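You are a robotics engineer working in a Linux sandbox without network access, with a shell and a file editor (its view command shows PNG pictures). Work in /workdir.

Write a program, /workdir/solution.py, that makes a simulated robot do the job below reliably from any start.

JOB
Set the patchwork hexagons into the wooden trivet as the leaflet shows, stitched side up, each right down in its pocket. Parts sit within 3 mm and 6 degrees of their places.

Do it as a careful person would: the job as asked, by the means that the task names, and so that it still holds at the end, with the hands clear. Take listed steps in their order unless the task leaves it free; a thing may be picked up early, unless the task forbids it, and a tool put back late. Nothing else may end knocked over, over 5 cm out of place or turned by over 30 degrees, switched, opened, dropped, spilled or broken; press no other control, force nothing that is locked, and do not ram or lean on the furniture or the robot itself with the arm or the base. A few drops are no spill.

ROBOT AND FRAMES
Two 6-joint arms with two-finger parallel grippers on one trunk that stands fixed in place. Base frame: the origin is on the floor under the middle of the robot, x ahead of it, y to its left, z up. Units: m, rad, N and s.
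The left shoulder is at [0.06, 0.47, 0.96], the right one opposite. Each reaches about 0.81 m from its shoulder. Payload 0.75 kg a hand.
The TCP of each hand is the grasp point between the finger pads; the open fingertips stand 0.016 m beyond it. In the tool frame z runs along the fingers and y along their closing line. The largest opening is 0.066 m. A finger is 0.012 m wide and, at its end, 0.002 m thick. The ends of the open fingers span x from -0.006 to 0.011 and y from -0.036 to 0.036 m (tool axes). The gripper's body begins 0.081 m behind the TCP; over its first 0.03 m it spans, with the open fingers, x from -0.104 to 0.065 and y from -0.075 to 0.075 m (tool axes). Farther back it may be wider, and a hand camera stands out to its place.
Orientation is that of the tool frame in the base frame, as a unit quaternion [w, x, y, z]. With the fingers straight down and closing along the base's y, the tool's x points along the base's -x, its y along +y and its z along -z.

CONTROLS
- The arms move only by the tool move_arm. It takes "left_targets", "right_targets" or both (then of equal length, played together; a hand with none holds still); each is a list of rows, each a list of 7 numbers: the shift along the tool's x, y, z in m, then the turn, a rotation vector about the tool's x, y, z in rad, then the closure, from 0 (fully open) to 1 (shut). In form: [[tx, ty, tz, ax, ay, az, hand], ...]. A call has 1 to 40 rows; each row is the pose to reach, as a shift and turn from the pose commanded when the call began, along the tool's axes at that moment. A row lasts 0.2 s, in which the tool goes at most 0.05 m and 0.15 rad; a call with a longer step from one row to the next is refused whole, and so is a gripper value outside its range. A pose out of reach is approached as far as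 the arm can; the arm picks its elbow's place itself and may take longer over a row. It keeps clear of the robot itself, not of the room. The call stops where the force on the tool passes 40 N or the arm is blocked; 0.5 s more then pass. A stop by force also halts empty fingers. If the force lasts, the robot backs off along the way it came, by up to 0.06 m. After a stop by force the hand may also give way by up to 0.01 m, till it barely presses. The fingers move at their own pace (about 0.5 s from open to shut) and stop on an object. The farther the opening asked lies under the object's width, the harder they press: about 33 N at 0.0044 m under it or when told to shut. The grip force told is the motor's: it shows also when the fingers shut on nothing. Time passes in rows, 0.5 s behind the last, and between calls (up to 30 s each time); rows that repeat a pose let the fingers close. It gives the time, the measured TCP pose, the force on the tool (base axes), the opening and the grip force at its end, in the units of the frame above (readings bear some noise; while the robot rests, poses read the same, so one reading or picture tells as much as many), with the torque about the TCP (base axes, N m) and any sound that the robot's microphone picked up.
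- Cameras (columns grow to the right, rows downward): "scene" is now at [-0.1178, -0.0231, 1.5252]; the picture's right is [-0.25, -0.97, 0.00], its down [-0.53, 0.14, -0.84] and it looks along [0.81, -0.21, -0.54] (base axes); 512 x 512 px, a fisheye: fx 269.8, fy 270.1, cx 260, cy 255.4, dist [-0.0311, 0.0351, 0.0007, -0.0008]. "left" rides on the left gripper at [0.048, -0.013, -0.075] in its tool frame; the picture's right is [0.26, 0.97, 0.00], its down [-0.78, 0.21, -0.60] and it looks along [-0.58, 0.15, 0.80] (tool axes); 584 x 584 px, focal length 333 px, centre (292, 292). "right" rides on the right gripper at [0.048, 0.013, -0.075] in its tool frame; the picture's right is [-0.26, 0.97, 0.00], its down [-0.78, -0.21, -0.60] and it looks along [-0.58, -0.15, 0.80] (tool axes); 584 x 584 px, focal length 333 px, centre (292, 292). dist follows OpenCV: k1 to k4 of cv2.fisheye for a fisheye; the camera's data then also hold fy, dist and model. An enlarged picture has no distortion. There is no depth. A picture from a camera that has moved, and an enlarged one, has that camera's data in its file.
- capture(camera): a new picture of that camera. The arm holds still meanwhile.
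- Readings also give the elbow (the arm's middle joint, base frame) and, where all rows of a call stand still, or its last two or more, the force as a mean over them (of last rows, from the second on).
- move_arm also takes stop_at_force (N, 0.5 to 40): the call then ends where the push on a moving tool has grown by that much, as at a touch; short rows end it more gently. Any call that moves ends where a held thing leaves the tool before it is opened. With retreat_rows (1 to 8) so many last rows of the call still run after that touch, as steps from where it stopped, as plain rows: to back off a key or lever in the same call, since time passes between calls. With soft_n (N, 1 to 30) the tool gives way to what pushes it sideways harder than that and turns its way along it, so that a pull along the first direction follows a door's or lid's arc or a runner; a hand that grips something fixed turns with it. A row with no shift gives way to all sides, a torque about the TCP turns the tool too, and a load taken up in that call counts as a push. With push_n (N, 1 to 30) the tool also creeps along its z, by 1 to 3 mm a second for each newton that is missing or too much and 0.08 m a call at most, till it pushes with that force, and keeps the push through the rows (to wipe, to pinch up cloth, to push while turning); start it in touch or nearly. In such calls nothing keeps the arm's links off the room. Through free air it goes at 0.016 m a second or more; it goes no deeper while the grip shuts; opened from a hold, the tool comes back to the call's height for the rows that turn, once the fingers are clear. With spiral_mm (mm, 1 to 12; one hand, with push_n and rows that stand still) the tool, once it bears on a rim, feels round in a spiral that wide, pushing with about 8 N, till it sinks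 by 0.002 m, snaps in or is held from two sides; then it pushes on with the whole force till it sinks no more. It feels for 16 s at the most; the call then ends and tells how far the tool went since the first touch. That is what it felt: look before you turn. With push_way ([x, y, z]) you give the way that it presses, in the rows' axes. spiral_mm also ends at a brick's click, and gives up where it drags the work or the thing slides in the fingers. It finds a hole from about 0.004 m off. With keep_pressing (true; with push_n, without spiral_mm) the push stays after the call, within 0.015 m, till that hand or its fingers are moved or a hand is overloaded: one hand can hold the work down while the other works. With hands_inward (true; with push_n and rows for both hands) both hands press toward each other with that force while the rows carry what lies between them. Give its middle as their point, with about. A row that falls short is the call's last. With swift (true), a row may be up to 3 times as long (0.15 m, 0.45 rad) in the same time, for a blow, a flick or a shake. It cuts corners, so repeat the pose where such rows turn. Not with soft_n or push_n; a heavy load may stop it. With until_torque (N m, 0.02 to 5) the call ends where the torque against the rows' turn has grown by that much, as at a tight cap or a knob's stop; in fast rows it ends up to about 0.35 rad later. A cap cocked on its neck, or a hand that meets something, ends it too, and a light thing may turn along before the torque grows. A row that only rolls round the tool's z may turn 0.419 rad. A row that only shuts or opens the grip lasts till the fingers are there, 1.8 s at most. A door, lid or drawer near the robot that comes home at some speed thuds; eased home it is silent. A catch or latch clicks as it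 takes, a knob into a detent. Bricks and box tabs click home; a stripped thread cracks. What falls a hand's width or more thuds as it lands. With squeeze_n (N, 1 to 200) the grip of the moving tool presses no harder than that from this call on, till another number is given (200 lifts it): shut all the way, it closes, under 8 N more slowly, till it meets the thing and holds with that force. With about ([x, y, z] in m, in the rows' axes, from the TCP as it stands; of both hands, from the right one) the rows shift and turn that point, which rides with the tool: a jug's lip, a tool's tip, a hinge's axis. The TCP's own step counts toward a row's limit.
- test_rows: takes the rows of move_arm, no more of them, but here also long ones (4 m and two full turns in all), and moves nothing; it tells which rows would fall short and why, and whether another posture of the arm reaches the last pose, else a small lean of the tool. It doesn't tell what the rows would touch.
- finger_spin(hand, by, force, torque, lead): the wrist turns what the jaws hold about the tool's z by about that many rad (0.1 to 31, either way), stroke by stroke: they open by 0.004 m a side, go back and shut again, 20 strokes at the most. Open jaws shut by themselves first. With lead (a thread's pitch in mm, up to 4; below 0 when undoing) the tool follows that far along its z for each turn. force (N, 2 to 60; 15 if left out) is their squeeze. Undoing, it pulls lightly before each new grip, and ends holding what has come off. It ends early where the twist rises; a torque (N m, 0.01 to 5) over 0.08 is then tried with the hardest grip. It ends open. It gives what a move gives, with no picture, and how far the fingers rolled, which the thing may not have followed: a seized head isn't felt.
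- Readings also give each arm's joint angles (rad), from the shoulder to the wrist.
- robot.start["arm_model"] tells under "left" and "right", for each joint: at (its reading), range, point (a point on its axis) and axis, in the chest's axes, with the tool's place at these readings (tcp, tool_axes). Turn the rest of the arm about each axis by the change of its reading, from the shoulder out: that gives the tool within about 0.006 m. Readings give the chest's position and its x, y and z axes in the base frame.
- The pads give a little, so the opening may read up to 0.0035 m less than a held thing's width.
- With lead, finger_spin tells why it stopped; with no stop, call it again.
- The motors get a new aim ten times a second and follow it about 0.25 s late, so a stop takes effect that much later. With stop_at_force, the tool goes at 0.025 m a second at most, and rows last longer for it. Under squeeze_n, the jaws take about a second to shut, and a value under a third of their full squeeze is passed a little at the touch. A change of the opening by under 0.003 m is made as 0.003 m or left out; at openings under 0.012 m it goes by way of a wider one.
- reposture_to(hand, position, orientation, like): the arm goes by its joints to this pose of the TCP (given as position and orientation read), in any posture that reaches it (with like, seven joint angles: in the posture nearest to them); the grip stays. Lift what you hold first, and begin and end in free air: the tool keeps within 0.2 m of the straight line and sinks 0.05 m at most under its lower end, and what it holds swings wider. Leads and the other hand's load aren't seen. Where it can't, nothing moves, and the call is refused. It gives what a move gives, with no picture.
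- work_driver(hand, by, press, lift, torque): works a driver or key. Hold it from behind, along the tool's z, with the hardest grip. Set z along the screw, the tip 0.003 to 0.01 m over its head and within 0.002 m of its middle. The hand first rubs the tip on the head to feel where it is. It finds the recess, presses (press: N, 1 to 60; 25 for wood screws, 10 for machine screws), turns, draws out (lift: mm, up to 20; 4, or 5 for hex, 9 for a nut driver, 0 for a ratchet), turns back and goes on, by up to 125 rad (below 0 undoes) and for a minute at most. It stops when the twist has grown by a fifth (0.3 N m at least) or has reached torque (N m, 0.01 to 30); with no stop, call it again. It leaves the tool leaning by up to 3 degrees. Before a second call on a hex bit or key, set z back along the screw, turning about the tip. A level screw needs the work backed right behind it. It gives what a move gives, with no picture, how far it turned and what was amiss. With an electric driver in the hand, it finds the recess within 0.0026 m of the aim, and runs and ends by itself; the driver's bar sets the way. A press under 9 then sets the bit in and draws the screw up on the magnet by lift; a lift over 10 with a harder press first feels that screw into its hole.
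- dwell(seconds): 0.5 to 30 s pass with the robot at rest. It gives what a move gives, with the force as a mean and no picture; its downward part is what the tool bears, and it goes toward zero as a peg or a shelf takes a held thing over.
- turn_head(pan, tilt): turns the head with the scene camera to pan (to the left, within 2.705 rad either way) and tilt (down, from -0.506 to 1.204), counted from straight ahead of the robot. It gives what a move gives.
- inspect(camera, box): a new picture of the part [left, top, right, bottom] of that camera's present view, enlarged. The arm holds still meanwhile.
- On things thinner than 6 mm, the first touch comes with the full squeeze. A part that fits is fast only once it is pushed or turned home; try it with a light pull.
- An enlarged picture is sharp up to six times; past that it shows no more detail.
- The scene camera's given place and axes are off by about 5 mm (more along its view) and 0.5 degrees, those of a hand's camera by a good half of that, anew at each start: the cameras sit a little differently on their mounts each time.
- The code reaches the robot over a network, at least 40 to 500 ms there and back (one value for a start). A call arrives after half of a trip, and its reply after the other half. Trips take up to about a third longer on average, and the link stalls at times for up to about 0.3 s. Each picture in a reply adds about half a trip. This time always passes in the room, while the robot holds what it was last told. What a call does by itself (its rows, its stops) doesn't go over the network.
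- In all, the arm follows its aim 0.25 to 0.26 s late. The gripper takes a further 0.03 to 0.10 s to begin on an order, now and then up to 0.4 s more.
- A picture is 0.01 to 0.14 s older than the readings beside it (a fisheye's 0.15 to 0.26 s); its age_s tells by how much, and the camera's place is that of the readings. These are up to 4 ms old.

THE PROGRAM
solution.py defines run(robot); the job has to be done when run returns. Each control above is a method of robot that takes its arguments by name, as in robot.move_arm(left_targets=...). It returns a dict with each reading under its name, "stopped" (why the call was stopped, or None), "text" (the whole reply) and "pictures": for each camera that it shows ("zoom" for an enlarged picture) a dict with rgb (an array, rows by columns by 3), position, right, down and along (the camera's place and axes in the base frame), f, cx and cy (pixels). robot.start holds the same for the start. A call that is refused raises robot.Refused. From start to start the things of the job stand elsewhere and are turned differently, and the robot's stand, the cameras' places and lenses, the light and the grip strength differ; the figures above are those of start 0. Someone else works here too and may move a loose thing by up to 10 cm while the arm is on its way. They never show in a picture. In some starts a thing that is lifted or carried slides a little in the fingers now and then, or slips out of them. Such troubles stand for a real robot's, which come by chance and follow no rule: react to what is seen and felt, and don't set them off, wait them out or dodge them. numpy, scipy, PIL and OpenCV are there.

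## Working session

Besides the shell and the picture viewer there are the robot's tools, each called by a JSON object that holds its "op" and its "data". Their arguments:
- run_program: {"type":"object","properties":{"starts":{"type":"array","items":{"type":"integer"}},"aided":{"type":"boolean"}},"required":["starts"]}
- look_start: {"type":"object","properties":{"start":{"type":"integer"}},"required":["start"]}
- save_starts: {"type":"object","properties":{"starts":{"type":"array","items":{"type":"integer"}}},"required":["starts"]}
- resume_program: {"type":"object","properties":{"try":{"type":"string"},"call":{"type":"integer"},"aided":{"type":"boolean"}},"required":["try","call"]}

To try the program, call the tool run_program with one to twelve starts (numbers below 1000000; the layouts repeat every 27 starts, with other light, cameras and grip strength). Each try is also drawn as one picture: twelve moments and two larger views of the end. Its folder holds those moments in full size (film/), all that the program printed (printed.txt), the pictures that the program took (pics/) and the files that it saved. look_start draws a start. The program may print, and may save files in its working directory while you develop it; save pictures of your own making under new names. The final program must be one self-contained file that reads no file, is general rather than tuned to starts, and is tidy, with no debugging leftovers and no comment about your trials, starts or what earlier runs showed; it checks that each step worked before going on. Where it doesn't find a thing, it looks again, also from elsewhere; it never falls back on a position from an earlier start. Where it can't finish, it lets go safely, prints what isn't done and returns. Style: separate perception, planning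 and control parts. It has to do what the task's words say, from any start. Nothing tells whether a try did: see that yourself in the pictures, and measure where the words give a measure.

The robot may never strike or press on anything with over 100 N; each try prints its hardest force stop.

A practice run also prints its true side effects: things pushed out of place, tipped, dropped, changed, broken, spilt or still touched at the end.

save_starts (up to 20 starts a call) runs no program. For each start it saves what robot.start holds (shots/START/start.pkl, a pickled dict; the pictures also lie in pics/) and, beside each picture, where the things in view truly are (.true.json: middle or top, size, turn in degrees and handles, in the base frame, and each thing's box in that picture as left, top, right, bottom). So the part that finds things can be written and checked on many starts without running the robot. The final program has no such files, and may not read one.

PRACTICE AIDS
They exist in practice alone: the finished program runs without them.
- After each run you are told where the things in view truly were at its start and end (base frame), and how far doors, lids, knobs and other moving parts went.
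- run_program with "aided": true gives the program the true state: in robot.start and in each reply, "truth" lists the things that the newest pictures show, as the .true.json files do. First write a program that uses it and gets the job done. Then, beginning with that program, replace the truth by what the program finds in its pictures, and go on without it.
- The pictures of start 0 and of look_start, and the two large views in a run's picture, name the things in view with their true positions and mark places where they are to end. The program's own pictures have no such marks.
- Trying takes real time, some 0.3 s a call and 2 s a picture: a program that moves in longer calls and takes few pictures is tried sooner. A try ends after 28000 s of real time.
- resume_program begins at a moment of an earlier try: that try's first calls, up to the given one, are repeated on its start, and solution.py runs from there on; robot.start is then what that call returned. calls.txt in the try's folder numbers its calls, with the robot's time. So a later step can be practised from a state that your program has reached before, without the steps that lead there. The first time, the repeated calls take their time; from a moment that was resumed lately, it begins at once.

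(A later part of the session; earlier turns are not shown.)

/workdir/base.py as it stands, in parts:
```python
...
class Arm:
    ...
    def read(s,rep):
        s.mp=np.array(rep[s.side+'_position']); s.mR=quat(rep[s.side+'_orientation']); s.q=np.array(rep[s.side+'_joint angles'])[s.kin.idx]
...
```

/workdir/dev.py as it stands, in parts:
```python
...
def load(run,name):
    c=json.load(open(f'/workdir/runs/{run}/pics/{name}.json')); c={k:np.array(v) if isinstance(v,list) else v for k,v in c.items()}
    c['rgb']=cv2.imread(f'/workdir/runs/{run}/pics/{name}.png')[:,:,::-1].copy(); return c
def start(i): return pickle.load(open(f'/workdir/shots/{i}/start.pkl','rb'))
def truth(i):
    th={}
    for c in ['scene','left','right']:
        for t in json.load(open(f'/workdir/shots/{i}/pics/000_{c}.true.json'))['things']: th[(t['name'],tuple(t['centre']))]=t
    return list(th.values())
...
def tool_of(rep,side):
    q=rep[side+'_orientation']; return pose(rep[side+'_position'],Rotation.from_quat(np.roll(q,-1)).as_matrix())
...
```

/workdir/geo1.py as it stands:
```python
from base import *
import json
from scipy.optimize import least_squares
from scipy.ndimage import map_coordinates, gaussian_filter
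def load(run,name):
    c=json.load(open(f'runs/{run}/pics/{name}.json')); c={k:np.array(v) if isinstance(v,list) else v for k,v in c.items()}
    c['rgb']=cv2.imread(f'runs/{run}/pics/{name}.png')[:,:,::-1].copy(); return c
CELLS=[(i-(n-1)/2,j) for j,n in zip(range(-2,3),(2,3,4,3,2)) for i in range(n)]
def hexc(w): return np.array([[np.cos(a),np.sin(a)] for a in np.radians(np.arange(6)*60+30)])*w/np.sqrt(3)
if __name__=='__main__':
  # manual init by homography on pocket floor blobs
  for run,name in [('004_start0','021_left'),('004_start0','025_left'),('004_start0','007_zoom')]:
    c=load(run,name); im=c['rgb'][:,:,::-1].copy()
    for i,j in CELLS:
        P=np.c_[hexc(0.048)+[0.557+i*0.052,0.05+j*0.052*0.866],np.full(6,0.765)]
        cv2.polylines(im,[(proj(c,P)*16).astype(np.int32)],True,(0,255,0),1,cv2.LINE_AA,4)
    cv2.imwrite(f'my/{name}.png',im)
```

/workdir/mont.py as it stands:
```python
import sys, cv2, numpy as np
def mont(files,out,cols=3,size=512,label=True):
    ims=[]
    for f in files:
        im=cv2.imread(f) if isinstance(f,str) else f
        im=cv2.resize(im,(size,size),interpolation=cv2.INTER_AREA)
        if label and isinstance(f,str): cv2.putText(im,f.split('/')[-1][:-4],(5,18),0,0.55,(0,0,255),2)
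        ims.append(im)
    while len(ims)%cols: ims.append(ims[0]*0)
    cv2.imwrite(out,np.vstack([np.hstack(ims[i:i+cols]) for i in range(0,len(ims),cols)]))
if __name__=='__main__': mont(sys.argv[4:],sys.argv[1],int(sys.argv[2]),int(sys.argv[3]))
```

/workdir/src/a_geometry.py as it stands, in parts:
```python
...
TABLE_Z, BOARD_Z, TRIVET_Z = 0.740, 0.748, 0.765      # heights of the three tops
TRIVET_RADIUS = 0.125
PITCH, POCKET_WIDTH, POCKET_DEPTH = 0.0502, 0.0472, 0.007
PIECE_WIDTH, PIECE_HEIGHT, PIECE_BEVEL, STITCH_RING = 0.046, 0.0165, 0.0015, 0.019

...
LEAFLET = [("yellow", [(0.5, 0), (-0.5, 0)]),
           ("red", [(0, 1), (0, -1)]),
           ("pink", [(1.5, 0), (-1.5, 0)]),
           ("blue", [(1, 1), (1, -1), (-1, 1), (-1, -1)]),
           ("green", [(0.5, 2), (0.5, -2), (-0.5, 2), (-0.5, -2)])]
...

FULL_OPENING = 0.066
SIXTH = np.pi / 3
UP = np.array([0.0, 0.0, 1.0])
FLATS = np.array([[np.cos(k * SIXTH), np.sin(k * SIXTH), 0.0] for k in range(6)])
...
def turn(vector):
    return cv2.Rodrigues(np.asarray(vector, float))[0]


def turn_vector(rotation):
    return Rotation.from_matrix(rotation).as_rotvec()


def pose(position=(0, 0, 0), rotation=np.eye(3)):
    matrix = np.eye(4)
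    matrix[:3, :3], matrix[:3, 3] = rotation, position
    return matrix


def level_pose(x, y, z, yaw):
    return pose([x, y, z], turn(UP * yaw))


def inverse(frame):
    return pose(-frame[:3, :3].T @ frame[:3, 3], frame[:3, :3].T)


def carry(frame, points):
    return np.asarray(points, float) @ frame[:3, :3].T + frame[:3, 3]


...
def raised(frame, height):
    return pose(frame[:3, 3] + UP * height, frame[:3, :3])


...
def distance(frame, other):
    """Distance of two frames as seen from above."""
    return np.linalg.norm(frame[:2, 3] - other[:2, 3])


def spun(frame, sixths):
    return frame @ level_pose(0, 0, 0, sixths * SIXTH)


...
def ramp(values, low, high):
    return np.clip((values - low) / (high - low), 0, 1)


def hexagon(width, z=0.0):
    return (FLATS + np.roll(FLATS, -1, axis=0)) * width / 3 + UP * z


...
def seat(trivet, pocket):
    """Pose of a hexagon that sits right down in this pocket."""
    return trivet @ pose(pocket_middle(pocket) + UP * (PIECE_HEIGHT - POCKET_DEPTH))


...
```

View /workdir/start0/pics/000_scene.png

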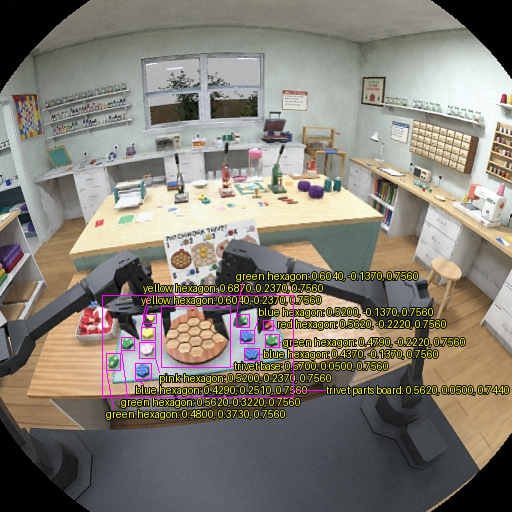

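```bash
cd /workdir && ls runs/004_start0/pics | head -80; cat t1.py; cat runs/004_start0/calls.txt | head -50; python -c "
import pickle
s=pickle.load(open('shots/0/start.pkl','rb'))
for k,v in s.items():
    if k not in ('pictures','text'): print(k,v)
print({k:(v if k!='rgb' else 0) for k,v in s['pictures']['scene'].items()})
"; cat shots/0/pics/000_scene.true.json | head -c 1500
```

```text
000_left.json
000_left.png
000_right.json
000_right.png
000_scene.json
000_scene.png
005_scene.json
005_scene.png
006_zoom.json
006_zoom.png
007_zoom.json
007_zoom.png
008_zoom.json
008_zoom.png
010_zoom.json
010_zoom.png
013_zoom.json
013_zoom.png
015_zoom.json
015_zoom.png
017_zoom.json
017_zoom.png
021_left.json
021_left.png
023_left.json
023_left.png
025_left.json
025_left.png
027_left.json
027_left.png
030_left.json
030_left.png
032_left.json
032_left.png
034_left.json
034_left.png
035_zoom.json
035_zoom.png
039_left.json
039_left.png
041_left.json
041_left.png
from dev import *
g=np.array([1.03,1,0.955])
tiles=[]
for name,objs in [('030_left',[('yellow',0.604,0.237,118),('blue',0.429,0.251,179),('pink',0.52,0.237,103)]),('034_left',[('blue',0.429,0.251,179),('pink',0.52,0.237,103)]),('039_left',[('green',0.562,0.322,138),('blue',0.429,0.251,179),('pink',0.52,0.237,103)]),('023_left',[('green',0.604,-0.137,98)])]:
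    pic=Picture(load('004_start0',name),g)
    T0=level_pose(0.557,0.05,0.765,0)
    t=time.time(); F=fit_model(pic,lambda T:shown(pic,trivet_lines(pic,T,{})),T0,[.02]*3+[.1]*3,0.012)
    print(name,'trivet',show6(difference(F.pose,T0)),round(F.quality,2),F.count,round(time.time()-t,3))
    C=F.pose@inverse(T0)
    for col,x,y,yaw in objs:
        P0=C@level_pose(x,y,0.748+PIECE_HEIGHT,np.radians(yaw+30))
        for st in (False,True):
            F2=fit_model(pic,lambda T:shown(pic,piece_lines(pic,T,col,st)),P0,[.02]*3+[.2]*3,0.006)
            print('   ',col,st,show6(difference(F2.pose,P0)),round(F2.quality,2),F2.count,round(F2.stitched,2))
        gx,gy=np.meshgrid(np.linspace(-.03,.03,300),np.linspace(-.03,.03,300)); P=carry(F2.pose,np.stack([gx,gy,0*gx],-1))
        im=pic.sample(pic.raw,pic.project(P))[:,:,::-1].astype(np.uint8).copy()
        for u in carry(inverse(F2.pose),piece_lines(pic,F2.pose,col)[1][0]): cv2.circle(im,tuple(((u[:2]+.03)/.06*299).round().astype(int)),1,(0,0,0),-1)
        cv2.polylines(im,[((hexagon(PIECE_WIDTH)[:,:2]+.03)/.06*299).round().astype(np.int32)],True,(0,0,0))
        tiles.append(im)
cv2.imwrite('my/a.png',np.vstack([np.hstack(tiles[:4]),np.hstack(tiles[5:9])]))
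1 2.8 s move_arm
2 5.6 s move_arm
3 6.8 s turn_head
4 6.9 s capture
5 7.0 s inspect
6 7.1 s inspect
7 7.2 s inspect
8 9.1 s reposture_to
9 9.2 s inspect
10 12.4 s move_arm
11 12.4 s inspect
12 14.2 s move_arm
13 14.3 s inspect
14 15.2 s move_arm
15 15.2 s inspect
16 17.4 s reposture_to
17 20.0 s reposture_to
18 20.0 s capture
19 21.0 s move_arm
20 21.1 s capture
21 22.1 s move_arm
22 22.1 s capture
23 23.1 s move_arm
24 23.2 s capture
25 25.0 s move_arm
26 25.1 s capture
27 25.8 s move_arm
28 25.9 s capture
29 27.4 s move_arm
30 27.4 s capture
31 27.5 s inspect
32 28.8 s move_arm
33 30.4 s move_arm
34 30.4 s capture
35 32.0 s move_arm
36 32.1 s capture
stopped None
t 0.0
left_position [0.3287, 0.1311, 1.0562]
left_orientation [-0.007, 0.002, 1.0, 0.009]
left_contact_force [-0.4, 0.9, -0.4]
left_wrist_torque [-0.05, -0.01, -0.03]
left_opening 0.066
left_finger_force 0.0
left_joint angles [0.901, 0.271, 0.0, 1.223, 0.0, 1.67, 0.897]
left_elbow [0.146, 0.3621, 1.2329]
right_position [0.2763, -0.0837, 1.0777]
right_orientation [-0.006, -0.003, 1.0, -0.009]
right_contact_force [0.0, -1.0, 0.8]
right_wrist_torque [-0.01, -0.01, -0.02]
right_opening 0.066
right_finger_force 0.2
right_joint angles [1.059, 0.323, 0.0, 1.075, 0.002, 1.766, 1.054]
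right_elbow [0.1342, -0.3381, 1.2259]
chest position [-0.0, 0.0001, 0.96]
chest axes [[1.0, 0.0, 0.0], [0.0, 1.0, 0.0], [0.0, 0.0, 1.0]]
head pan, tilt [-0.253, 0.574]
arm_model {'left': {'at': [0.90042, 0.27088, 0.00017, 1.22365, 0.00052, 1.66976, 0.89658], 'range': [[-3.05433, 3.05433], [-1.81514, 1.22173], [0.0, 0.0], [0.03491, 3.10669], [-3.05433, 3.05433], [-1.8326, 2.19911], [-3.05433, 3.05433]], 'point': [[0.06, 0.47, -0.0481], [0.06, 0.47, 0.0], [0.06, 0.47, 0.0], [0.1455, 0.3621, 0.2731], [0.2694, 0.2059, 0.2884], [0.3314, 0.1277, 0.296], [0.3299, 0.1296, 0.1913]], 'axis': [[0.0, 0.0, -1.0], [0.7836, 0.6213, 0.0], [0.0, 0.0, 0.0], [0.7836, 0.6213, 0.0], [-0.6195, 0.7813, -0.0762], [0.7836, 0.6213, -0.0005], [0.0145, -0.0174, 0.9997]], 'slides': [False, False, False, False, False, False, False], 'tcp': [0.3286, 0.1312, 0.0963], 'tool_axes': [[-0.9999, 0.0029, 0.0137], [0.0032, 0.9998, 0.0174], [-0.0137, 0.0174, -0.9998]]}, 'right': {'at': [1.06011, 0.32306, 0.0, 1.0746, 0.00192, 1.7661, 1.05488], 'range': [[-3.05433, 3.05433], [-1.81514, 1.22173], [0.0, 0.0], [0.03491, 3.10669], [-3.05433, 3.05433], [-1.8326, 2.19911], [-3.05433, 3.05433]], 'point': [[0.06, -0.47, -0.048], [0.06, -0.47, 0.0], [0.06, -0.47, 0.0], [0.1342, -0.3377, 0.2656], [0.2305, -0.1658, 0.3], [0.2786, -0.0799, 0.3173], [0.2773, -0.0818, 0.2126]], 'axis': [[0.0, 0.0, 1.0], [-0.8724, 0.4888, 0.0], [0.0, 0.0, 0.0], [-0.8724, 0.4888, 0.0], [0.4815, 0.8593, 0.1723], [-0.8725, 0.4885, 0.0018], [-0.0124, -0.0183, -0.9998]], 'slides': [False, False, False, False, False, False, False], 'tcp': [0.2762, -0.0835, 0.1176], 'tool_axes': [[-0.9999, -0.0046, 0.0117], [-0.0048, 0.9998, -0.0183], [-0.0116, -0.0183, -0.9998]]}}
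{'position': array([-0.1178, -0.0231,  1.5252]), 'right': array([-0.2509, -0.968 ,  0.    ]), 'down': array([-0.5257,  0.1363, -0.8397]), 'along': array([ 0.8128, -0.2107, -0.5431]), 'f': 269.8, 'cx': 260.0, 'cy': 255.4, 'fy': 270.1, 'dist': array([-0.0311,  0.0351,  0.0007, -0.0008]), 'model': 'fisheye', 'age_s': 0.241, 'rgb': 0}
{"time_s": 0.0, "things": [{"name": "trivet base", "centre": [0.57, 0.05, 0.756], "size": [0.25, 0.276, 0.017], "yaw": -90.0, "tilt": 0, "foot_top_z": [0.748, 0.765], "box": [161, 306, 230, 367]}, {"name": "yellow hexagon", "centre": [0.604, 0.237, 0.756], "size": [0.053, 0.046, 0.017], "yaw": 118.0, "tilt": 0, "foot_top_z": [0.748, 0.765], "box": [141, 327, 155, 340]}, {"name": "yellow hexagon", "centre": [0.687, 0.237, 0.756], "size": [0.053, 0.046, 0.017], "yaw": 105.0, "tilt": 0, "foot_top_z": [0.748, 0.765], "box": [143, 314, 156, 323]}, {"name": "red hexagon", "centre": [0.562, -0.222, 0.756], "size": [0.053, 0.046, 0.017], "yaw": 123.0, "tilt": 0, "foot_top_z": [0.748, 0.765], "box": [263, 320, 273, 330]}, {"name": "red hexagon", "centre": [0.687, -0.137, 0.756], "size": [0.053, 0.046, 0.017], "yaw": 124.0, "tilt": 0, "foot_top_z": [0.748, 0.765]}, {"name": "pink hexagon", "centre": [0.704, -0.282, 0.754], "size": [0.053, 0.046, 0.017], "yaw": 30.0, "tilt": 13, "foot_top_z": [0.738, 0.77]}, {"name": "pink hexagon", "centre": [0.52, 0.237, 0.756], "size": [0.053, 0.046, 0.017], "yaw": 103.0, "tilt": 0, "foot_top_z": [0.748, 0.765], "box": [139, 342, 155, 358]}, {"name": "blue hexagon", "centre": [0.67, 0.319, 0.756], "size": [0.053, 0.046, 0.017], "yaw": 113.0, "tilt": 0, "foot_top_z": [0.748, 0.765]}, {"name": "blue hexagon", "centre": [0.437, -0.137, 0.756], "size": [0.053, 0.046, 0.017], "yaw": 145.0, "tilt": 0, "foot_top_z": [0.748, 0.765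], "box": [244, 348, 259, 36
```

```bash
cd /workdir && python mont.py my/a.png 3 560 runs/004_start0/pics/00{6,7,8}_zoom.png runs/004_start0/pics/0{23,30,34}_left.png
```

```text
(no output)
```

View /workdir/my/a.png

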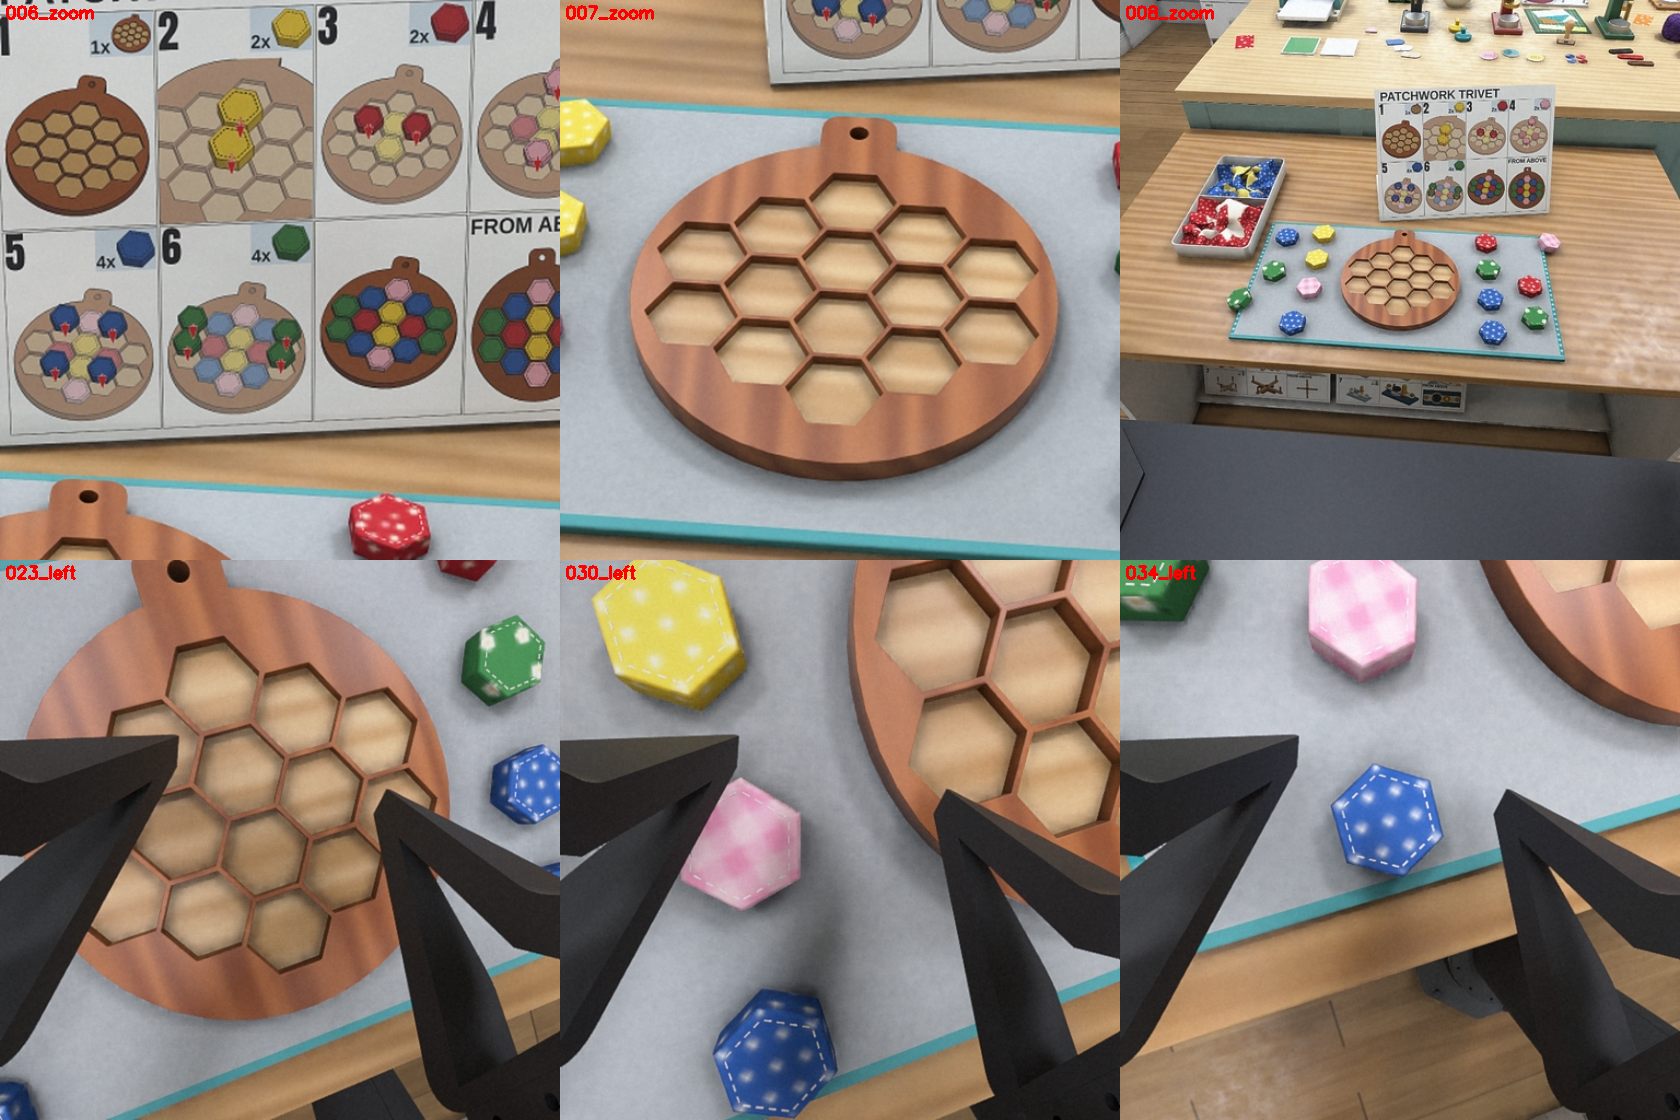

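```bash
cd /workdir && cat geo2.py | head -70; python - <<'E'
import pickle,glob,numpy as np
for f in sorted(glob.glob('runs/*/log.pkl')):
    L=pickle.load(open(f,'rb'))
    qs=np.array([e['rep'][e['side']+'_joint angles'] for e in L if 'p' in e])
    print(f,len(L),qs.max(0),qs.min(0))
    o=sorted({(round(e['g'],3),e['rep'][e['side']+'_opening']) for e in L if 'p' in e}); print(o[:20])
    for e in L:
        ks=[k for k in e['rep'] if 'reach' in k or 'limit' in k]
        if ks: print(ks, [e['rep'][k] for k in ks], e['rep'][e['side']+'_joint angles'])
E
cat runs/007_start7/printed.txt | head -30
```

```text
from geo1 import *
NORM=np.array([[np.cos(a),np.sin(a)] for a in np.radians(np.arange(6)*60)])
def model0(g):
    p,w,d,Rr,h=g
    P=[];N=[];K=[]
    for i,j in CELLS:
        c=np.array([i*p,j*p*np.sqrt(3)/2])
        for n in NORM:
            t=np.array([-n[1],n[0]])
            for s in np.linspace(-0.009,0.009,5):
                for k,z in ((0,0),(1,-d)):
                    P.append([*(c+n*w/2+t*s),z]); N.append([*n,0]); K.append(k)
    for a in np.radians(np.arange(16,345,3)):
        n=np.array([np.cos(a),np.sin(a),0])
        for k,z in ((2,0),(3,-h)):
            P.append(n*Rr+[0,0,z]); N.append(n); K.append(k)
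    return np.array(P),np.array(N),np.array(K)
_P0,_N,_K=model0(np.zeros(5)); _B=np.array([model0(e)[0]-_P0 for e in np.eye(5)])
def model(g): return _P0+np.tensordot(g,_B,1),_N,_K
def campose(c,x):
    R=c.setdefault('R',None)
    if R is None: R=c['R']=Rot.from_matrix(np.c_[c['right'],c['down'],c['along']]).as_matrix()
    return rv(x[:3])@R, c['position']-[0.557,0.05,0.765]+x[3:]
def pr(c,x,P):
    R,t=campose(c,x); d=(P-t)@R; return np.c_[c['cx']+c['f']*d[:,0]/d[:,2],c['cy']+c['f']*d[:,1]/d[:,2]]
cs=[load('004_start0',n) for n in ['021_left','023_left','025_left','027_left','007_zoom']]+[load('003_start0','017_right')]
xs=[np.zeros(6) for c in cs]; g=np.array([0.050,0.047,0.007,0.125,0.017])
def measure(c,x,g,L):
    P,N,K=model(g); R,t=campose(c,x)
    u=pr(c,x,P); T=np.cross(N,[0,0,1]); tt=pr(c,x,P+1e-4*T)-u; n=np.c_[-tt[:,1],tt[:,0]]; n/=np.linalg.norm(n,axis=1)[:,None]
    n*=np.sign(((pr(c,x,P+1e-4*N)-u)*n).sum(1))[:,None]
    face=((t-P)*N).sum(1)/np.abs(t[2])   # >0: camera on the outer side
    use=((K==0)&(face>0.05))|((K==1)&(face<-0.15))|((K==2)&(face<-0.05))|((K==0)&(face<-0.25)&(L<3))
    im=c['rgb'].astype(float); s=np.arange(-L-2,L+2.01,0.25)
    pts=u[:,None]+s[None,:,None]*n[:,None]-0.5
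    prof=np.stack([map_coordinates(gaussian_filter(im[...,k],0.7),[pts[...,1],pts[...,0]],order=3,cval=0) for k in range(3)],-1)
    f=np.where((K==2)[:,None],prof[...,2],-prof[...,1]); f=np.where(((K==0)&(face<0))[:,None],prof[...,0],f)
    gr=(f[:,4:]-f[:,:-4]); ss=s[2:-2]; i=gr[:,1:-1].argmax(1)+1; a=np.arange(len(P))
    off=ss[i]+0.25*np.clip(0.5*(gr[a,i-1]-gr[a,i+1])/np.minimum(gr[a,i-1]-2*gr[a,i]+gr[a,i+1],-1e-6),-1,1)
    use&=(gr[a,i]>5)&(prof[:,:,0].min(1)>65)
    return use,u+off[:,None]*n,n,K+10*((K==0)&(face<0))
for it,L in enumerate([16,16,14,14,10,8,6,5,5,4,4,3,2,2,2]):
    M=[measure(c,x,g,L) for c,x in zip(cs,xs)]
    g0=g.copy()
    def res(v,split=False):
        gg=g0.copy()
        if it>7: gg[:3]=v[:3]
        P,_,_=model(gg); out=[((pr(c,v[3+6*k:9+6*k],P[m[0]])-m[1][m[0]])*m[2][m[0]]).sum(1) for k,(c,m) in enumerate(zip(cs,M))]
        return out if split else np.concatenate(out)
    v=np.r_[g[:3],np.concatenate(xs)]
    for _ in range(3):
        r0=res(v); J=np.array([(res(v+1e-6*e)-r0)/1e-6 for e in np.eye(len(v))]).T; w=1/(1+(r0/(L/5))**2)
        v=v-np.linalg.solve(J.T@(J*w[:,None])+np.eye(len(v))*1e4,J.T@(w*r0))
    class r: x=v
    g[:3]=r.x[:3]; xs=list(r.x[3:].reshape(-1,6))
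print(g*1000)
for c,x,m,rr in zip(cs,xs,M,res(r.x,True)):
    K=m[3][m[0]]
    print(np.degrees(x[:3]).round(2),(x[3:]*1000).round(1),len(rr),'mad',np.median(np.abs(rr)).round(2),{int(k):float(np.median(rr[K==k]).round(2)) for k in set(K)})

ims=[]
for c,x,m in list(zip(cs,xs,M))[2::2]:
    im=cv2.resize(c['rgb'][:,:,::-1],None,fx=2,fy=2,interpolation=cv2.INTER_CUBIC)
    for u in pr(c,x,model(g)[0][m[0]]): cv2.circle(im,tuple((u*2-0.5).round().astype(int)),1,(0,255,0),-1)
    ims.append(im[100:800,200:900])
cv2.imwrite('my/a.png',np.hstack(ims))
runs/003_start0/log.pkl 23 [0.873 1.072 0.    2.14  0.017 1.878 1.094] [-0.328 -0.365  0.     0.201 -0.59   0.632 -0.328]
[(0.0, 0.066), (1, 0.0)]
['right hand out of reach, approached as far as the arm can'] ['row 13 (row 13: the arm is stretched; short by 0.009 m and 0.0 rad)'] [0.867, 1.012, 0.0, 0.269, 0.005, 1.873, 0.869]
['right hand out of reach, approached as far as the arm can'] ['row 1 (row 1: the arm is stretched; short by 0.018 m and 0.0 rad)'] [0.867, 1.047, 0.0, 0.206, 0.005, 1.878, 0.869]
['right hand out of reach, approached as far as the arm can'] ['row 1 (row 1: the arm is stretched; short by 0.03 m and 0.0 rad)'] [0.864, 1.059, 0.0, 0.201, 0.005, 1.873, 0.867]
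['right hand out of reach, approached as far as the arm can'] ['row 1 (row 1: the arm is stretched; short by 0.025 m and 0.0 rad)'] [0.853, 1.072, 0.0, 0.215, 0.005, 1.855, 0.857]
['right hand out of reach, approached as far as the arm can'] ['row 1 (row 1: the arm is stretched; short by 0.032 m and 0.087 rad)'] [0.853, 1.063, 0.0, 0.234, 0.017, 1.861, 0.857]
runs/004_start0/log.pkl 34 [0.925 1.004 0.    2.215 0.504 2.192 0.935] [-0.328 -0.365  0.     0.902 -0.873  0.061 -3.067]
[(0.0, 0.066), (0.3, 0.0459), (1, 0.0)]
['right hand out of reach, approached as far as the arm can'] ['row 6 (row 6: joint 5 at its end (1 is at the shoulder); short by 0.002 m and 0.105 rad)'] [0.733, 0.459, 0.0, 0.948, 0.504, 2.189, 0.935]
['right hand out of reach, approached as far as the arm can'] ['row 1 (row 1: joint 5 at its end (1 is at the shoulder); short by 0.004 m and 0.07 rad)'] [0.742, 0.459, 0.0, 0.939, 0.464, 2.192, 0.897]
['left hand out of reach, approached as far as the arm can'] ['row 6 (row 6: joint 6 at its end (1 is at the shoulder); short by 0.035 m and 0.017 rad)'] [0.525, 0.571, 0.0, 1.778, -0.073, 0.215, -3.067]
['left hand out of reach, approached as far as the arm can'] ['row 1 (row 1: joint 6 at its end (1 is at the shoulder); short by 0.012 m and 0.017 rad)'] [0.504, 0.569, 0.0, 1.735, -0.091, 0.253, -3.061]
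runs/005_start0/log.pkl 83 [ 0.742  0.972  0.     2.145  0.019  1.365 -0.129] [-0.127 -0.37   0.     0.918 -0.182  0.675 -2.887]
[(0.0, 0.066)]
runs/006_start5/log.pkl 189 [ 0.738  0.925  0.     2.147  0.019  1.358 -0.141] [-0.14  -0.361  0.     0.941 -0.164  0.723 -2.878]
[(0.0, 0.066)]
runs/007_start7/log.pkl 33 [ 0.963  0.752  0.     2.112  1.21   1.477 -0.318] [-0.316 -0.314  0.     1.14  -0.435  0.506 -2.59 ]
[(0, 0.0655), (0, 0.0658), (0.0, 0.066), (0.2, 0.053), (0.3, 0.046), (0.5, 0.033), (0.7, 0.02)]
runs/008_start1/log.pkl 62 [ 8.880e-01  1.094e+00  0.000e+00  2.114e+00  2.000e-03  1.360e+00
 -3.180e-01] [-0.316 -0.312  0.     0.63  -0.391  0.679 -2.782]
[(0.0, 0.0659)]
runs/008_start2/log.pkl 62 [ 8.830e-01  1.089e+00  0.000e+00  2.114e+00 -2.000e-03  1.356e+00
 -3.160e-01] [-0.316 -0.314  0.     0.642 -0.391  0.686 -2.782]
[(0.0, 0.066)]
runs/008_start3/log.pkl 62 [ 8.870e-01  1.087e+00  0.000e+00  2.114e+00 -2.000e-03  1.361e+00
 -3.210e-01] [-0.319 -0.312  0.     0.649 -0.393  0.691 -2.782]
[(0.0, 0.0659)]
ik [-0.32 -0.33  2.11 -0.    1.36 -0.32]
ik [ 0.82  0.48  1.59 -0.35  0.5  -2.59]
ik [-0.32 -0.33  2.11 -0.    1.36 -0.32]
ik [ 0.95  0.74  1.13 -0.36  0.74 -2.52]
ik [ 0.59  0.27  2.05  1.22  0.84 -2.03]
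ik [ 0.4   0.65  1.38  0.82  1.48 -2.11]
```

```bash
cd /workdir && cat > src/d_planning.py <<'E'


# ======================================================================================================
# Planning: the arms' kinematics, grips, and the choice of the next move
# ======================================================================================================

class Chain:
    """An arm's kinematics: waist, shoulder, elbow, and a wrist of three joints that meet in one point.

    Joints that read mirrored on one arm are counted the same way round on both.
    """

    MOVING = [0, 1, 3, 4, 5, 6]

    def __init__(self, start, side):
        model = start["arm_model"][side]
        shoulder, elbow, wrist = (np.array(model["point"][k]) for k in (1, 3, 5))
        self.base = pose(start["chest position"], np.transpose(start["chest axes"])) @ pose(shoulder)
        self.upper, self.fore, self.hand = np.linalg.norm([elbow - shoulder, wrist - elbow, model["tcp"] - wrist], axis=1)
        self.crook = np.arcsin(np.clip((elbow - shoulder) @ np.cross(model["axis"][1], UP) / self.upper, -1, 1))
        self.crook -= model["at"][1]
        mirror = np.sign(model["axis"][0][2])
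        self.signs = np.array([mirror, 1, 1, mirror, 1, mirror])
        self.low, self.high = np.array(model["range"])[self.MOVING].T

    def tool(self, joints):
        waist, shoulder, elbow, twist, bend, roll = joints
        frame = self.base @ pose(rotation=turn([0, 0, waist]))
        for pitch, length in ((shoulder + self.crook, self.upper), (elbow - self.crook, self.fore)):
            frame = frame @ pose(rotation=turn([0, pitch, 0])) @ pose(UP * length)
        return frame @ pose(rotation=turn([0, 0, twist]) @ turn([0, bend, 0]) @ turn([0, 0, roll])) @ pose(UP * self.hand)

    def wrist(self, tool):
        """Bearing, horizontal distance and height of the wrist as seen from the shoulder."""
        x, y, z = self.base[:3, :3].T @ (tool[:3, 3] - self.hand * tool[:3, 2] - self.base[:3, 3])
        return np.array([np.arctan2(y, x), np.hypot(x, y), z])

    def joints(self, tool):
        """The joints for this pose of the tool; beyond reach, those of the stretched arm."""
        waist, out, up = self.wrist(tool)
        span = np.hypot(out, up)
        fold = np.arccos(np.clip((span ** 2 - self.upper ** 2 - self.fore ** 2) / (2 * self.upper * self.fore), -1, 1))
        slope = np.arctan2(out, up) - np.arctan2(self.fore * np.sin(fold), self.upper + self.fore * np.cos(fold))
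        rest = (self.base[:3, :3] @ turn([0, 0, waist]) @ turn([0, slope + fold, 0])).T @ tool[:3, :3]
        return np.array([waist, slope - self.crook, fold + self.crook, np.arctan2(rest[1, 2], rest[0, 2]),
                         np.arccos(np.clip(rest[2, 2], -1, 1)), np.arctan2(rest[2, 1], -rest[2, 0])])

    def margins(self, joints):
        """How far the shoulder, elbow and wrist are from their ends and from standing straight (rad)."""
        return np.array([self.high[1] + 0.03 - joints[1], joints[2] - self.crook - 0.12,
                         self.high[3] - abs(joints[3]), joints[4] - 0.12, self.high[4] - joints[4],
                         self.high[5] - abs(joints[5])])

    def strain(self, tool):
        """A cost that grows from 0 as the joints near their ends; infinite where no room for corrections is left."""
        room = self.margins(self.joints(tool)) / [0.08, 0.35, 0.6, 0.4, 0.3, 0.3]
        return np.inf if room.min() < 0.25 else float((np.maximum(1 - room, 0) ** 2).sum())

    def sweep(self, start, end):
        """Poses from start to end, round the waist; what the hand carries level stays level."""
        first, last = self.wrist(start), self.wrist(end)
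        twist = turn_vector((turn(UP * (first[0] - last[0])) @ end[:3, :3]) @ start[:3, :3].T)

        def between(share):
            waist, out, up = first + share * (last - first)
            axes = turn(UP * (waist - first[0])) @ turn(share * twist) @ start[:3, :3]
            wrist = carry(self.base, [out * np.cos(waist), out * np.sin(waist), up])
            return pose(wrist + self.hand * axes[:, 2], axes)
        return between


def grip(lean, depth=GRIP_DEPTH, back=0.002):
    """The tool's pose in the frame of the hexagon that it holds by two flats, leaning toward the hexagon's y.

    The fingertips' lower corners lie by depth under the top and by back before the middle.
    """
    sine, cosine = np.sin(lean), np.cos(lean)
    axes = np.array([[0, 1, 0], [cosine, 0, sine], [sine, 0, -cosine]])
    return pose([0, -back, -depth] - axes @ FINGER_HEEL, axes)


def hand_points(opening):
    """Points on the outside of the fingers and on the low corners of the gripper, in the tool frame."""
    lengths = np.array([0.0, 0.008, 0.016, 0.03])[:, None]
    finger = np.vstack([FINGER_TOE + [0, FINGER_TIP, 0] + lengths * FINGER_BACK, FINGER_HEEL + lengths * FINGER_BELLY])
    finger[:, 1] += opening / 2
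    half = np.vstack([finger, [[-0.0966, 0.021, -0.0853], [-0.0966, 0, -0.0853], [-0.1064, 0.021, -0.1062]]])
    return np.vstack([half, half * [1, -1, 1]])


def clearance(tool, opening, pieces, trivet):
    """The least gap between the hand and the hexagons at these poses, the trivet and the table."""
    points = carry(tool, hand_points(opening))
    gaps = [points[:, 2] - TABLE_Z, np.where(np.linalg.norm(points - tool[:3, 3], axis=1) > 0.06, points[:, 2] - BOARD_Z, 1)]
    local = carry(inverse(trivet), points)
    gaps.append(np.maximum(np.hypot(local[:, 0], local[:, 1]) - TRIVET_RADIUS, local[:, 2]))
    for piece in pieces:
        if distance(piece, tool) < 0.2:
            local = carry(inverse(piece), points)
            gaps.append(np.maximum((local @ FLATS.T).max(1) - PIECE_WIDTH / 2, local[:, 2]))
    return min(gap.min() for gap in gaps)


class Piece:
    """A loose hexagon."""

    def __init__(self, colour, frame, quality=1.0):
        self.colour, self.pose, self.quality = colour, frame, quality


class Move:
    """One hand takes a hexagon and sets it down: in a pocket or, with pocket None, on a free spot.

    The frames source and goal are spun so that grip(lean) applies to both.
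    """

    def __init__(self, cost, side, lean, piece, source, goal, pocket):
        self.cost, self.side, self.lean, self.piece = cost, side, lean, piece
        self.source, self.goal, self.pocket = source, goal, pocket


class Planner:
    LEANS = np.radians([15, 22, 28, 33, 37, 40, 43])

    def __init__(self, chains):
        self.chains = chains

    def holds(self, frame, opening, others, trivet, spins=range(6), lift=0.0):
        """The ways to hold a hexagon at this pose: {(side, lean, wrist's way round): [(cost, spun frame)]}."""
        found = {}
        for spin, lean in itertools.product(spins, self.LEANS):
            source = spun(frame, spin)
            tool, crowding = source @ grip(lean), None
            for side, chain in self.chains.items():
                cost = max(chain.strain(tool), chain.strain(raised(tool, CARRY_HEIGHT)))
                if cost < np.inf:
                    if crowding is None:
                        gap = clearance(raised(tool, lift), opening, others, trivet)
                        crowding = ramp(gap, 0.005, 0.001) + 6 * ramp(gap, 0.001, -0.005)
                    way = (side, lean, chain.joints(tool)[5] > 0)
                    found.setdefault(way, []).append((cost + crowding, source))
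        return found

    @staticmethod
    def join(takes, sets, piece, pocket):
        """All moves that begin with one of the takes and end with one of the sets."""
        moves = []
        for way in takes.keys() & sets.keys():
            (first, source), (second, goal) = (min(each[way], key=lambda hold: hold[0]) for each in (takes, sets))
            cost = first + second + (abs(way[1] - np.radians(30)) / np.radians(20)) ** 2
            moves.append(Move(cost, way[0], way[1], piece, source, goal, pocket))
        return moves

    def next_move(self, world, pieces, pockets):
        """The best move toward getting one of these hexagons into one of these pockets, or None."""
        trivet, seated = world.trivet, [seat(world.trivet, pocket) for pocket in world.filled]
        loose = {piece: [other.pose for other in world.pieces if other is not piece] for piece in pieces}
        takes = {piece: self.holds(piece.pose, GRASP_OPENING, seated + loose[piece], trivet) for piece in pieces}
        sets = {pocket: self.holds(seat(trivet, pocket), PIECE_WIDTH, seated + [other.pose for other in world.pieces
                                                                               if other not in pieces], trivet, lift=0.006)
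                for pocket in pockets}
        moves = [move for piece in pieces for pocket in pockets for move in self.join(takes[piece], sets[pocket], piece, pocket)]
        if not moves or min(move.cost for move in moves) > RELAY_COST:
            for spot, yaw in itertools.product(world.spots, np.radians([0, 15, 30, 45])):
                holds = self.holds(level_pose(*spot, BOARD_Z + PIECE_HEIGHT, yaw), GRASP_OPENING, seated, trivet)
                onward = min([move.cost for pocket in pockets for move in self.join(holds, sets[pocket], None, pocket)],
                             default=np.inf)
                for move in (move for piece in pieces for move in self.join(takes[piece], holds, piece, None)):
                    move.cost += onward + RELAY_COST
                    moves.append(move)
        return min((move for move in moves if move.cost < np.inf), key=lambda move: move.cost, default=None)
E
python - <<'E'
p='/workdir/src/a_geometry.py'; s=open(p).read()
s=s.replace('''FULL_OPENING = 0.066
''','''# A finger in the tool frame, y counted from its pad: the two corners and the thickness of its tip, and the
# directions of the edges that run back from there.
FINGER_TOE, FINGER_HEEL, FINGER_TIP = np.array([0.0083, 0, 0.0161]), np.array([-0.0013, 0, 0.0161]), 0.0026
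FINGER_BACK, FINGER_BELLY = np.array([0.2063, 0.4202, -1]), np.array([-0.3549, 0.0973, -1])
FULL_OPENING, GRASP_OPENING = 0.066, 0.060
GRIP_DEPTH = 0.007                                    # of the fingertips under a held hexagon's top
CARRY_HEIGHT = 0.04
RELAY_COST = 1.5                                      # of setting a hexagon down on the way, to grip it anew

''').replace("0.0165, 0.0015, 0.019","0.0165, 0.0015, 0.0187")
open(p,'w').write(s)
E
cat > t4.py <<'E'
from dev import *
import types
tot=0
for i in map(int,sys.argv[1:]) if len(sys.argv)>1 else range(27):
    s=start(i); ch={sd:Chain(s,sd) for sd in('left','right')}
    for sd in ch:
        T=tool_of(s,sd); q=ch[sd].joints(T); assert np.abs(q*ch[sd].signs-np.array(s[sd+'_joint angles'])[Chain.MOVING]).max()<0.01; assert np.abs(ch[sd].tool(q)-T).max()<1e-6
    th=truth(i); tv=[t for t in th if t['name']=='trivet base'][0]
    W=types.SimpleNamespace(trivet=level_pose(tv['centre'][0]-0.013,tv['centre'][1],TRIVET_Z,np.radians((tv['yaw']+180)%180-90)),filled=[],
      pieces=[Piece(t['name'].split()[0],level_pose(*t['centre'][:2],t['centre'][2]+0.0085,np.radians(t['yaw']+30))) for t in th if 'hexagon' in t['name']])
    P=Planner(ch); out=[]; t0=time.time()
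    for col,pk in LEAFLET:
        while True:
            pks=[p for p in pk if p not in W.filled]
            if not pks: break
            sp=[carry(W.trivet,[x,y,0])[:2] for x in (-.12,-.06,0,.06) for y in (-.24,-.18,.18,.24)]
            W.spots=[p for p in sp if all(np.linalg.norm(p-q.pose[:2,3])>0.07 for q in W.pieces)]
            m=P.next_move(W,[p for p in W.pieces if p.colour==col],pks)
            if m is None: out.append(col+' NONE'); W.filled.append(pks[0]); continue
            out.append(f"{col[0]}{m.side[0].upper()}{np.degrees(m.lean):.0f}:{m.cost:.1f}"+('*' if m.pocket is None else ''))
            if m.pocket is None: m.piece.pose=m.goal
            else: W.pieces.remove(m.piece); W.filled.append(m.pocket)
    print(i,W.trivet[:2,3].round(2),' '.join(out),round(time.time()-t0,1))
print(ch['left'].crook,ch['right'].crook,ch['left'].upper,ch['left'].fore,ch['left'].hand,{tuple(start(i)['chest position']) for i in range(27)})
E
export OMP_NUM_THREADS=1; timeout 550 python t4.py
```

```text
0 [0.56 0.05] yL28:0.0 yL37:0.4 rR33:0.2 red NONE pL28:0.0 pink NONE bL33:0.2 bR33:0.2 bL37:0.5 bR28:2.4* bL37:0.9 gL28:0.0 gR28:0.0 gL33:0.2 gR33:0.3 1.2
1 [ 0.56 -0.06] yL37:0.1 yellow NONE rR28:0.0 rR33:0.5 pR28:0.0 pink NONE bL33:0.2 bR33:0.2 bR37:0.5 bR43:3.7* bR40:1.2 gL28:0.0 gR28:0.0 gR33:0.2 gL33:0.3 1.0
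2 [0.51 0.05] yL28:0.0 yL33:0.0 rR28:0.0 rR40:0.7 pR28:0.0 pL33:0.1 bL33:0.2 bR33:0.2 bL33:0.2 bR33:0.2 gL28:0.0 gR28:0.0 gL33:0.2 gR33:0.2 0.7
3 [0.46 0.15] yL28:0.0 yL28:0.0 rR40:0.4 rR33:1.6* rL28:0.0 pL28:0.0 pR40:0.3 bL33:0.2 bL33:0.2 bL33:0.2 bR33:0.2 gL28:0.0 gR28:0.0 gL33:0.2 gL33:0.2 0.9
4 [0.51 0.09] yL28:0.0 yL28:0.0 rR33:0.2 red NONE pR28:0.0 pL33:0.2 bL33:0.2 bL33:0.2 bL33:0.2 bL33:0.2 gL28:0.0 gR28:0.0 gL33:0.2 gR28:1.7* gL33:0.2 1.5
5 [0.56 0.05] yL28:0.0 yL37:0.4 rR33:0.2 red NONE pR28:0.0 pL37:0.5 bL33:0.2 bR33:0.2 bL37:0.5 bR28:2.4* bL37:0.9 gL28:0.0 gR28:0.0 gL33:0.2 gR33:0.3 1.0
6 [0.51 0.1 ] yL28:0.0 yL28:0.0 rR33:0.2 red NONE pL28:0.0 pink NONE bL33:0.2 bR33:0.2 bL33:0.2 bL33:0.3 gL28:0.0 gR28:0.0 gL33:0.2 gR28:1.7* gL33:0.2 1.6
7 [0.51 0.05] yL28:0.0 yL28:0.0 rR28:0.0 rR40:0.9 pR28:0.0 pL33:0.1 bL33:0.2 bR33:0.2 bL33:0.2 bR33:0.2 gL28:0.0 gR28:0.0 gL33:0.2 gR33:0.2 0.7
8 [0.55 0.04] yL28:0.0 yL37:0.1 rR33:0.2 red NONE pR28:0.0 pL37:0.5 bL33:0.2 bR33:0.2 bR37:0.5 bL37:0.9 gL28:0.0 gR28:0.0 gL33:0.2 gR33:0.3 0.7
9 [0.52 0.1 ] yL28:0.0 yL28:0.0 rR33:0.2 rR37:1.7* rL33:0.0 pL28:0.0 pR28:1.8* pL33:0.2 bL33:0.2 bL33:0.2 bL33:0.2 bL37:0.5 gL28:0.0 gR28:0.0 gL33:0.2 gR28:1.7* gL33:0.2 1.7
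10 [0.51 0.1 ] yL28:0.0 yL28:0.0 rR33:0.2 red NONE pL28:0.0 pink NONE bL33:0.2 bL33:0.2 bL33:0.2 bR33:0.2 gL28:0.0 gR28:0.0 gL33:0.2 gR28:1.7* gL33:0.2 1.5
11 [0.51 0.1 ] yL28:0.0 yL28:0.0 rR33:0.2 rR37:1.6* rL33:0.0 pL28:0.0 pR28:1.7* pL33:0.2 bL33:0.2 bL33:0.2 bL33:0.2 bR33:0.2 gL28:0.0 gR28:0.0 gL33:0.2 gR28:1.7* gL33:0.2 1.7
12 [0.51 0.1 ] yL28:0.0 yL28:0.0 rR33:0.2 red NONE pL28:0.0 pink NONE bL33:0.2 bL33:0.2 bL33:0.2 bR33:0.2 gL28:0.0 gR28:0.0 gL33:0.2 gR28:1.7* gL33:0.2 1.5
13 [0.51 0.08] yL28:0.0 yL28:0.0 rR37:0.1 red NONE pR28:0.0 pL33:0.3 bL33:0.2 bL33:0.2 bL33:0.2 bR37:0.5 gL28:0.0 gR28:0.0 gL33:0.2 gR28:1.7* gL33:0.2 1.4
14 [0.51 0.05] yL28:0.0 yL28:0.0 rR28:0.0 rR40:0.9 pR28:0.0 pL33:0.1 bL33:0.2 bR33:0.2 bL33:0.2 bR33:0.2 gL28:0.0 gR28:0.0 gL33:0.2 gR33:0.2 0.7
15 [0.56 0.  ] yL28:0.0 yL40:1.9* yL33:0.0 rR33:0.0 rR37:0.5 pR28:0.0 pink NONE bL33:0.2 bR33:0.2 bR33:0.5 bL33:0.5 gL28:0.0 gR28:0.0 gL33:0.2 gR33:0.2 0.8
16 [0.46 0.05] yL28:0.0 yL28:0.0 rR28:0.0 rR37:0.1 pR28:0.0 pL28:0.0 bL33:0.2 bR33:0.2 bL33:0.2 bR33:0.2 gL28:0.0 gR28:0.0 gL33:0.2 gR33:0.2 0.8
17 [0.51 0.1 ] yL28:0.0 yL28:0.0 rR33:0.2 rR37:1.6* rL33:0.0 pL28:0.0 pR28:1.7* pL33:0.2 bL33:0.2 bL33:0.2 bL33:0.2 bR33:0.2 gL28:0.0 gR28:0.0 gL33:0.2 gR28:1.7* gL33:0.2 1.8
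18 [0.46 0.1 ] yL28:0.0 yL28:0.0 rR28:0.0 rR28:2.4* rL43:0.9 pR28:0.0 pL28:0.0 bL33:0.2 bR33:0.2 bL33:0.2 bR33:0.2 gL28:0.0 gR28:0.0 gL33:0.2 gR33:0.2 0.9
19 [0.51 0.05] yL28:0.0 yellow NONE rR28:0.0 red NONE pR28:0.0 pL33:0.1 bL33:0.2 bR33:0.2 bL33:0.2 bR33:0.2 gL28:0.0 gR28:0.0 gL33:0.2 gR33:0.2 0.8
20 [0.51 0.  ] yL28:0.0 yL28:0.0 rR28:0.0 rR37:0.1 pR28:0.0 pL33:0.0 bL33:0.2 bR33:0.2 bL33:0.2 bR33:0.2 gL28:0.0 gR28:0.0 gL33:0.2 gR33:0.2 0.8
21 [0.51 0.  ] yL28:0.0 yL28:0.0 rR28:0.0 rR37:0.1 pR28:0.0 pL33:0.0 bL33:0.2 bR33:0.2 bL33:0.2 bR33:0.2 gL28:0.0 gR28:0.0 gL33:0.2 gR33:0.2 0.7
22 [0.46 0.13] yL28:0.0 yL28:0.0 rR37:0.1 red NONE pL28:0.0 pR33:0.0 bL33:0.2 bL33:0.2 bL33:0.2 bR33:0.2 gL28:0.0 gR28:0.0 gL33:0.2 gL33:0.2 0.8
23 [0.52 0.09] yL28:0.0 yL28:0.0 rR33:0.2 red NONE pR28:0.0 pL33:0.1 bL33:0.2 bL33:0.2 bL33:0.2 bR33:0.2 gL28:0.0 gR28:0.0 gL33:0.2 gR28:1.7* gL33:0.2 1.5
24 [0.56 0.05] yL28:0.0 yellow NONE rR33:0.2 red NONE pR28:0.0 pL37:0.5 bL33:0.2 bR33:0.2 bL37:0.5 bR28:2.4* bL37:0.9 gL28:0.0 gR28:0.0 gL33:0.2 gR33:0.3 1.0
25 [0.51 0.1 ] yL28:0.0 yL28:0.0 rR33:0.2 red NONE pL28:0.0 pink NONE bL33:0.2 bL33:0.2 bL33:0.2 bR33:0.2 gL28:0.0 gR28:0.0 gL33:0.2 gR28:1.7* gL33:0.2 1.6
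26 [0.51 0.04] yL28:0.0 yL28:0.1 rR28:0.0 rR37:0.5 pR28:0.0 pL33:0.1 bL33:0.2 bR33:0.2 bL33:0.2 bR33:0.2 gL28:0.0 gR28:0.0 gL33:0.2 gR33:0.2 0.7
0.19600402626000923 0.19609520269301162 0.30585635517347026 0.29996978181143513 0.19974856695355792 {(0.0001, -0.0002, 0.96), (0.0001, 0.0, 0.9602), (0.0001, 0.0001, 0.96), (0.0, -0.0001, 0.96), (0.0001, -0.0001, 0.9598), (0.0001, -0.0, 0.9601), (0.0, 0.0001, 0.9602), (-0.0002, -0.0, 0.9598), (0.0001, 0.0001, 0.9599), (0.0002, -0.0001, 0.96), (0.0, -0.0001, 0.9599), (-0.0001, -0.0001, 0.9599), (0.0001, 0.0, 0.96), (-0.0, 0.0001, 0.96), (0.0001, -0.0, 0.9599), (-0.0001, 0.0, 0.9601), (0.0, 0.0001, 0.9599), (-0.0002, -0.0001, 0.9601), (-0.0001, -0.0, 0.96), (0.0001, 0.0001, 0.9601), (0.0, -0.0001, 0.9601), (0.0001, -0.0001, 0.9599)}
```

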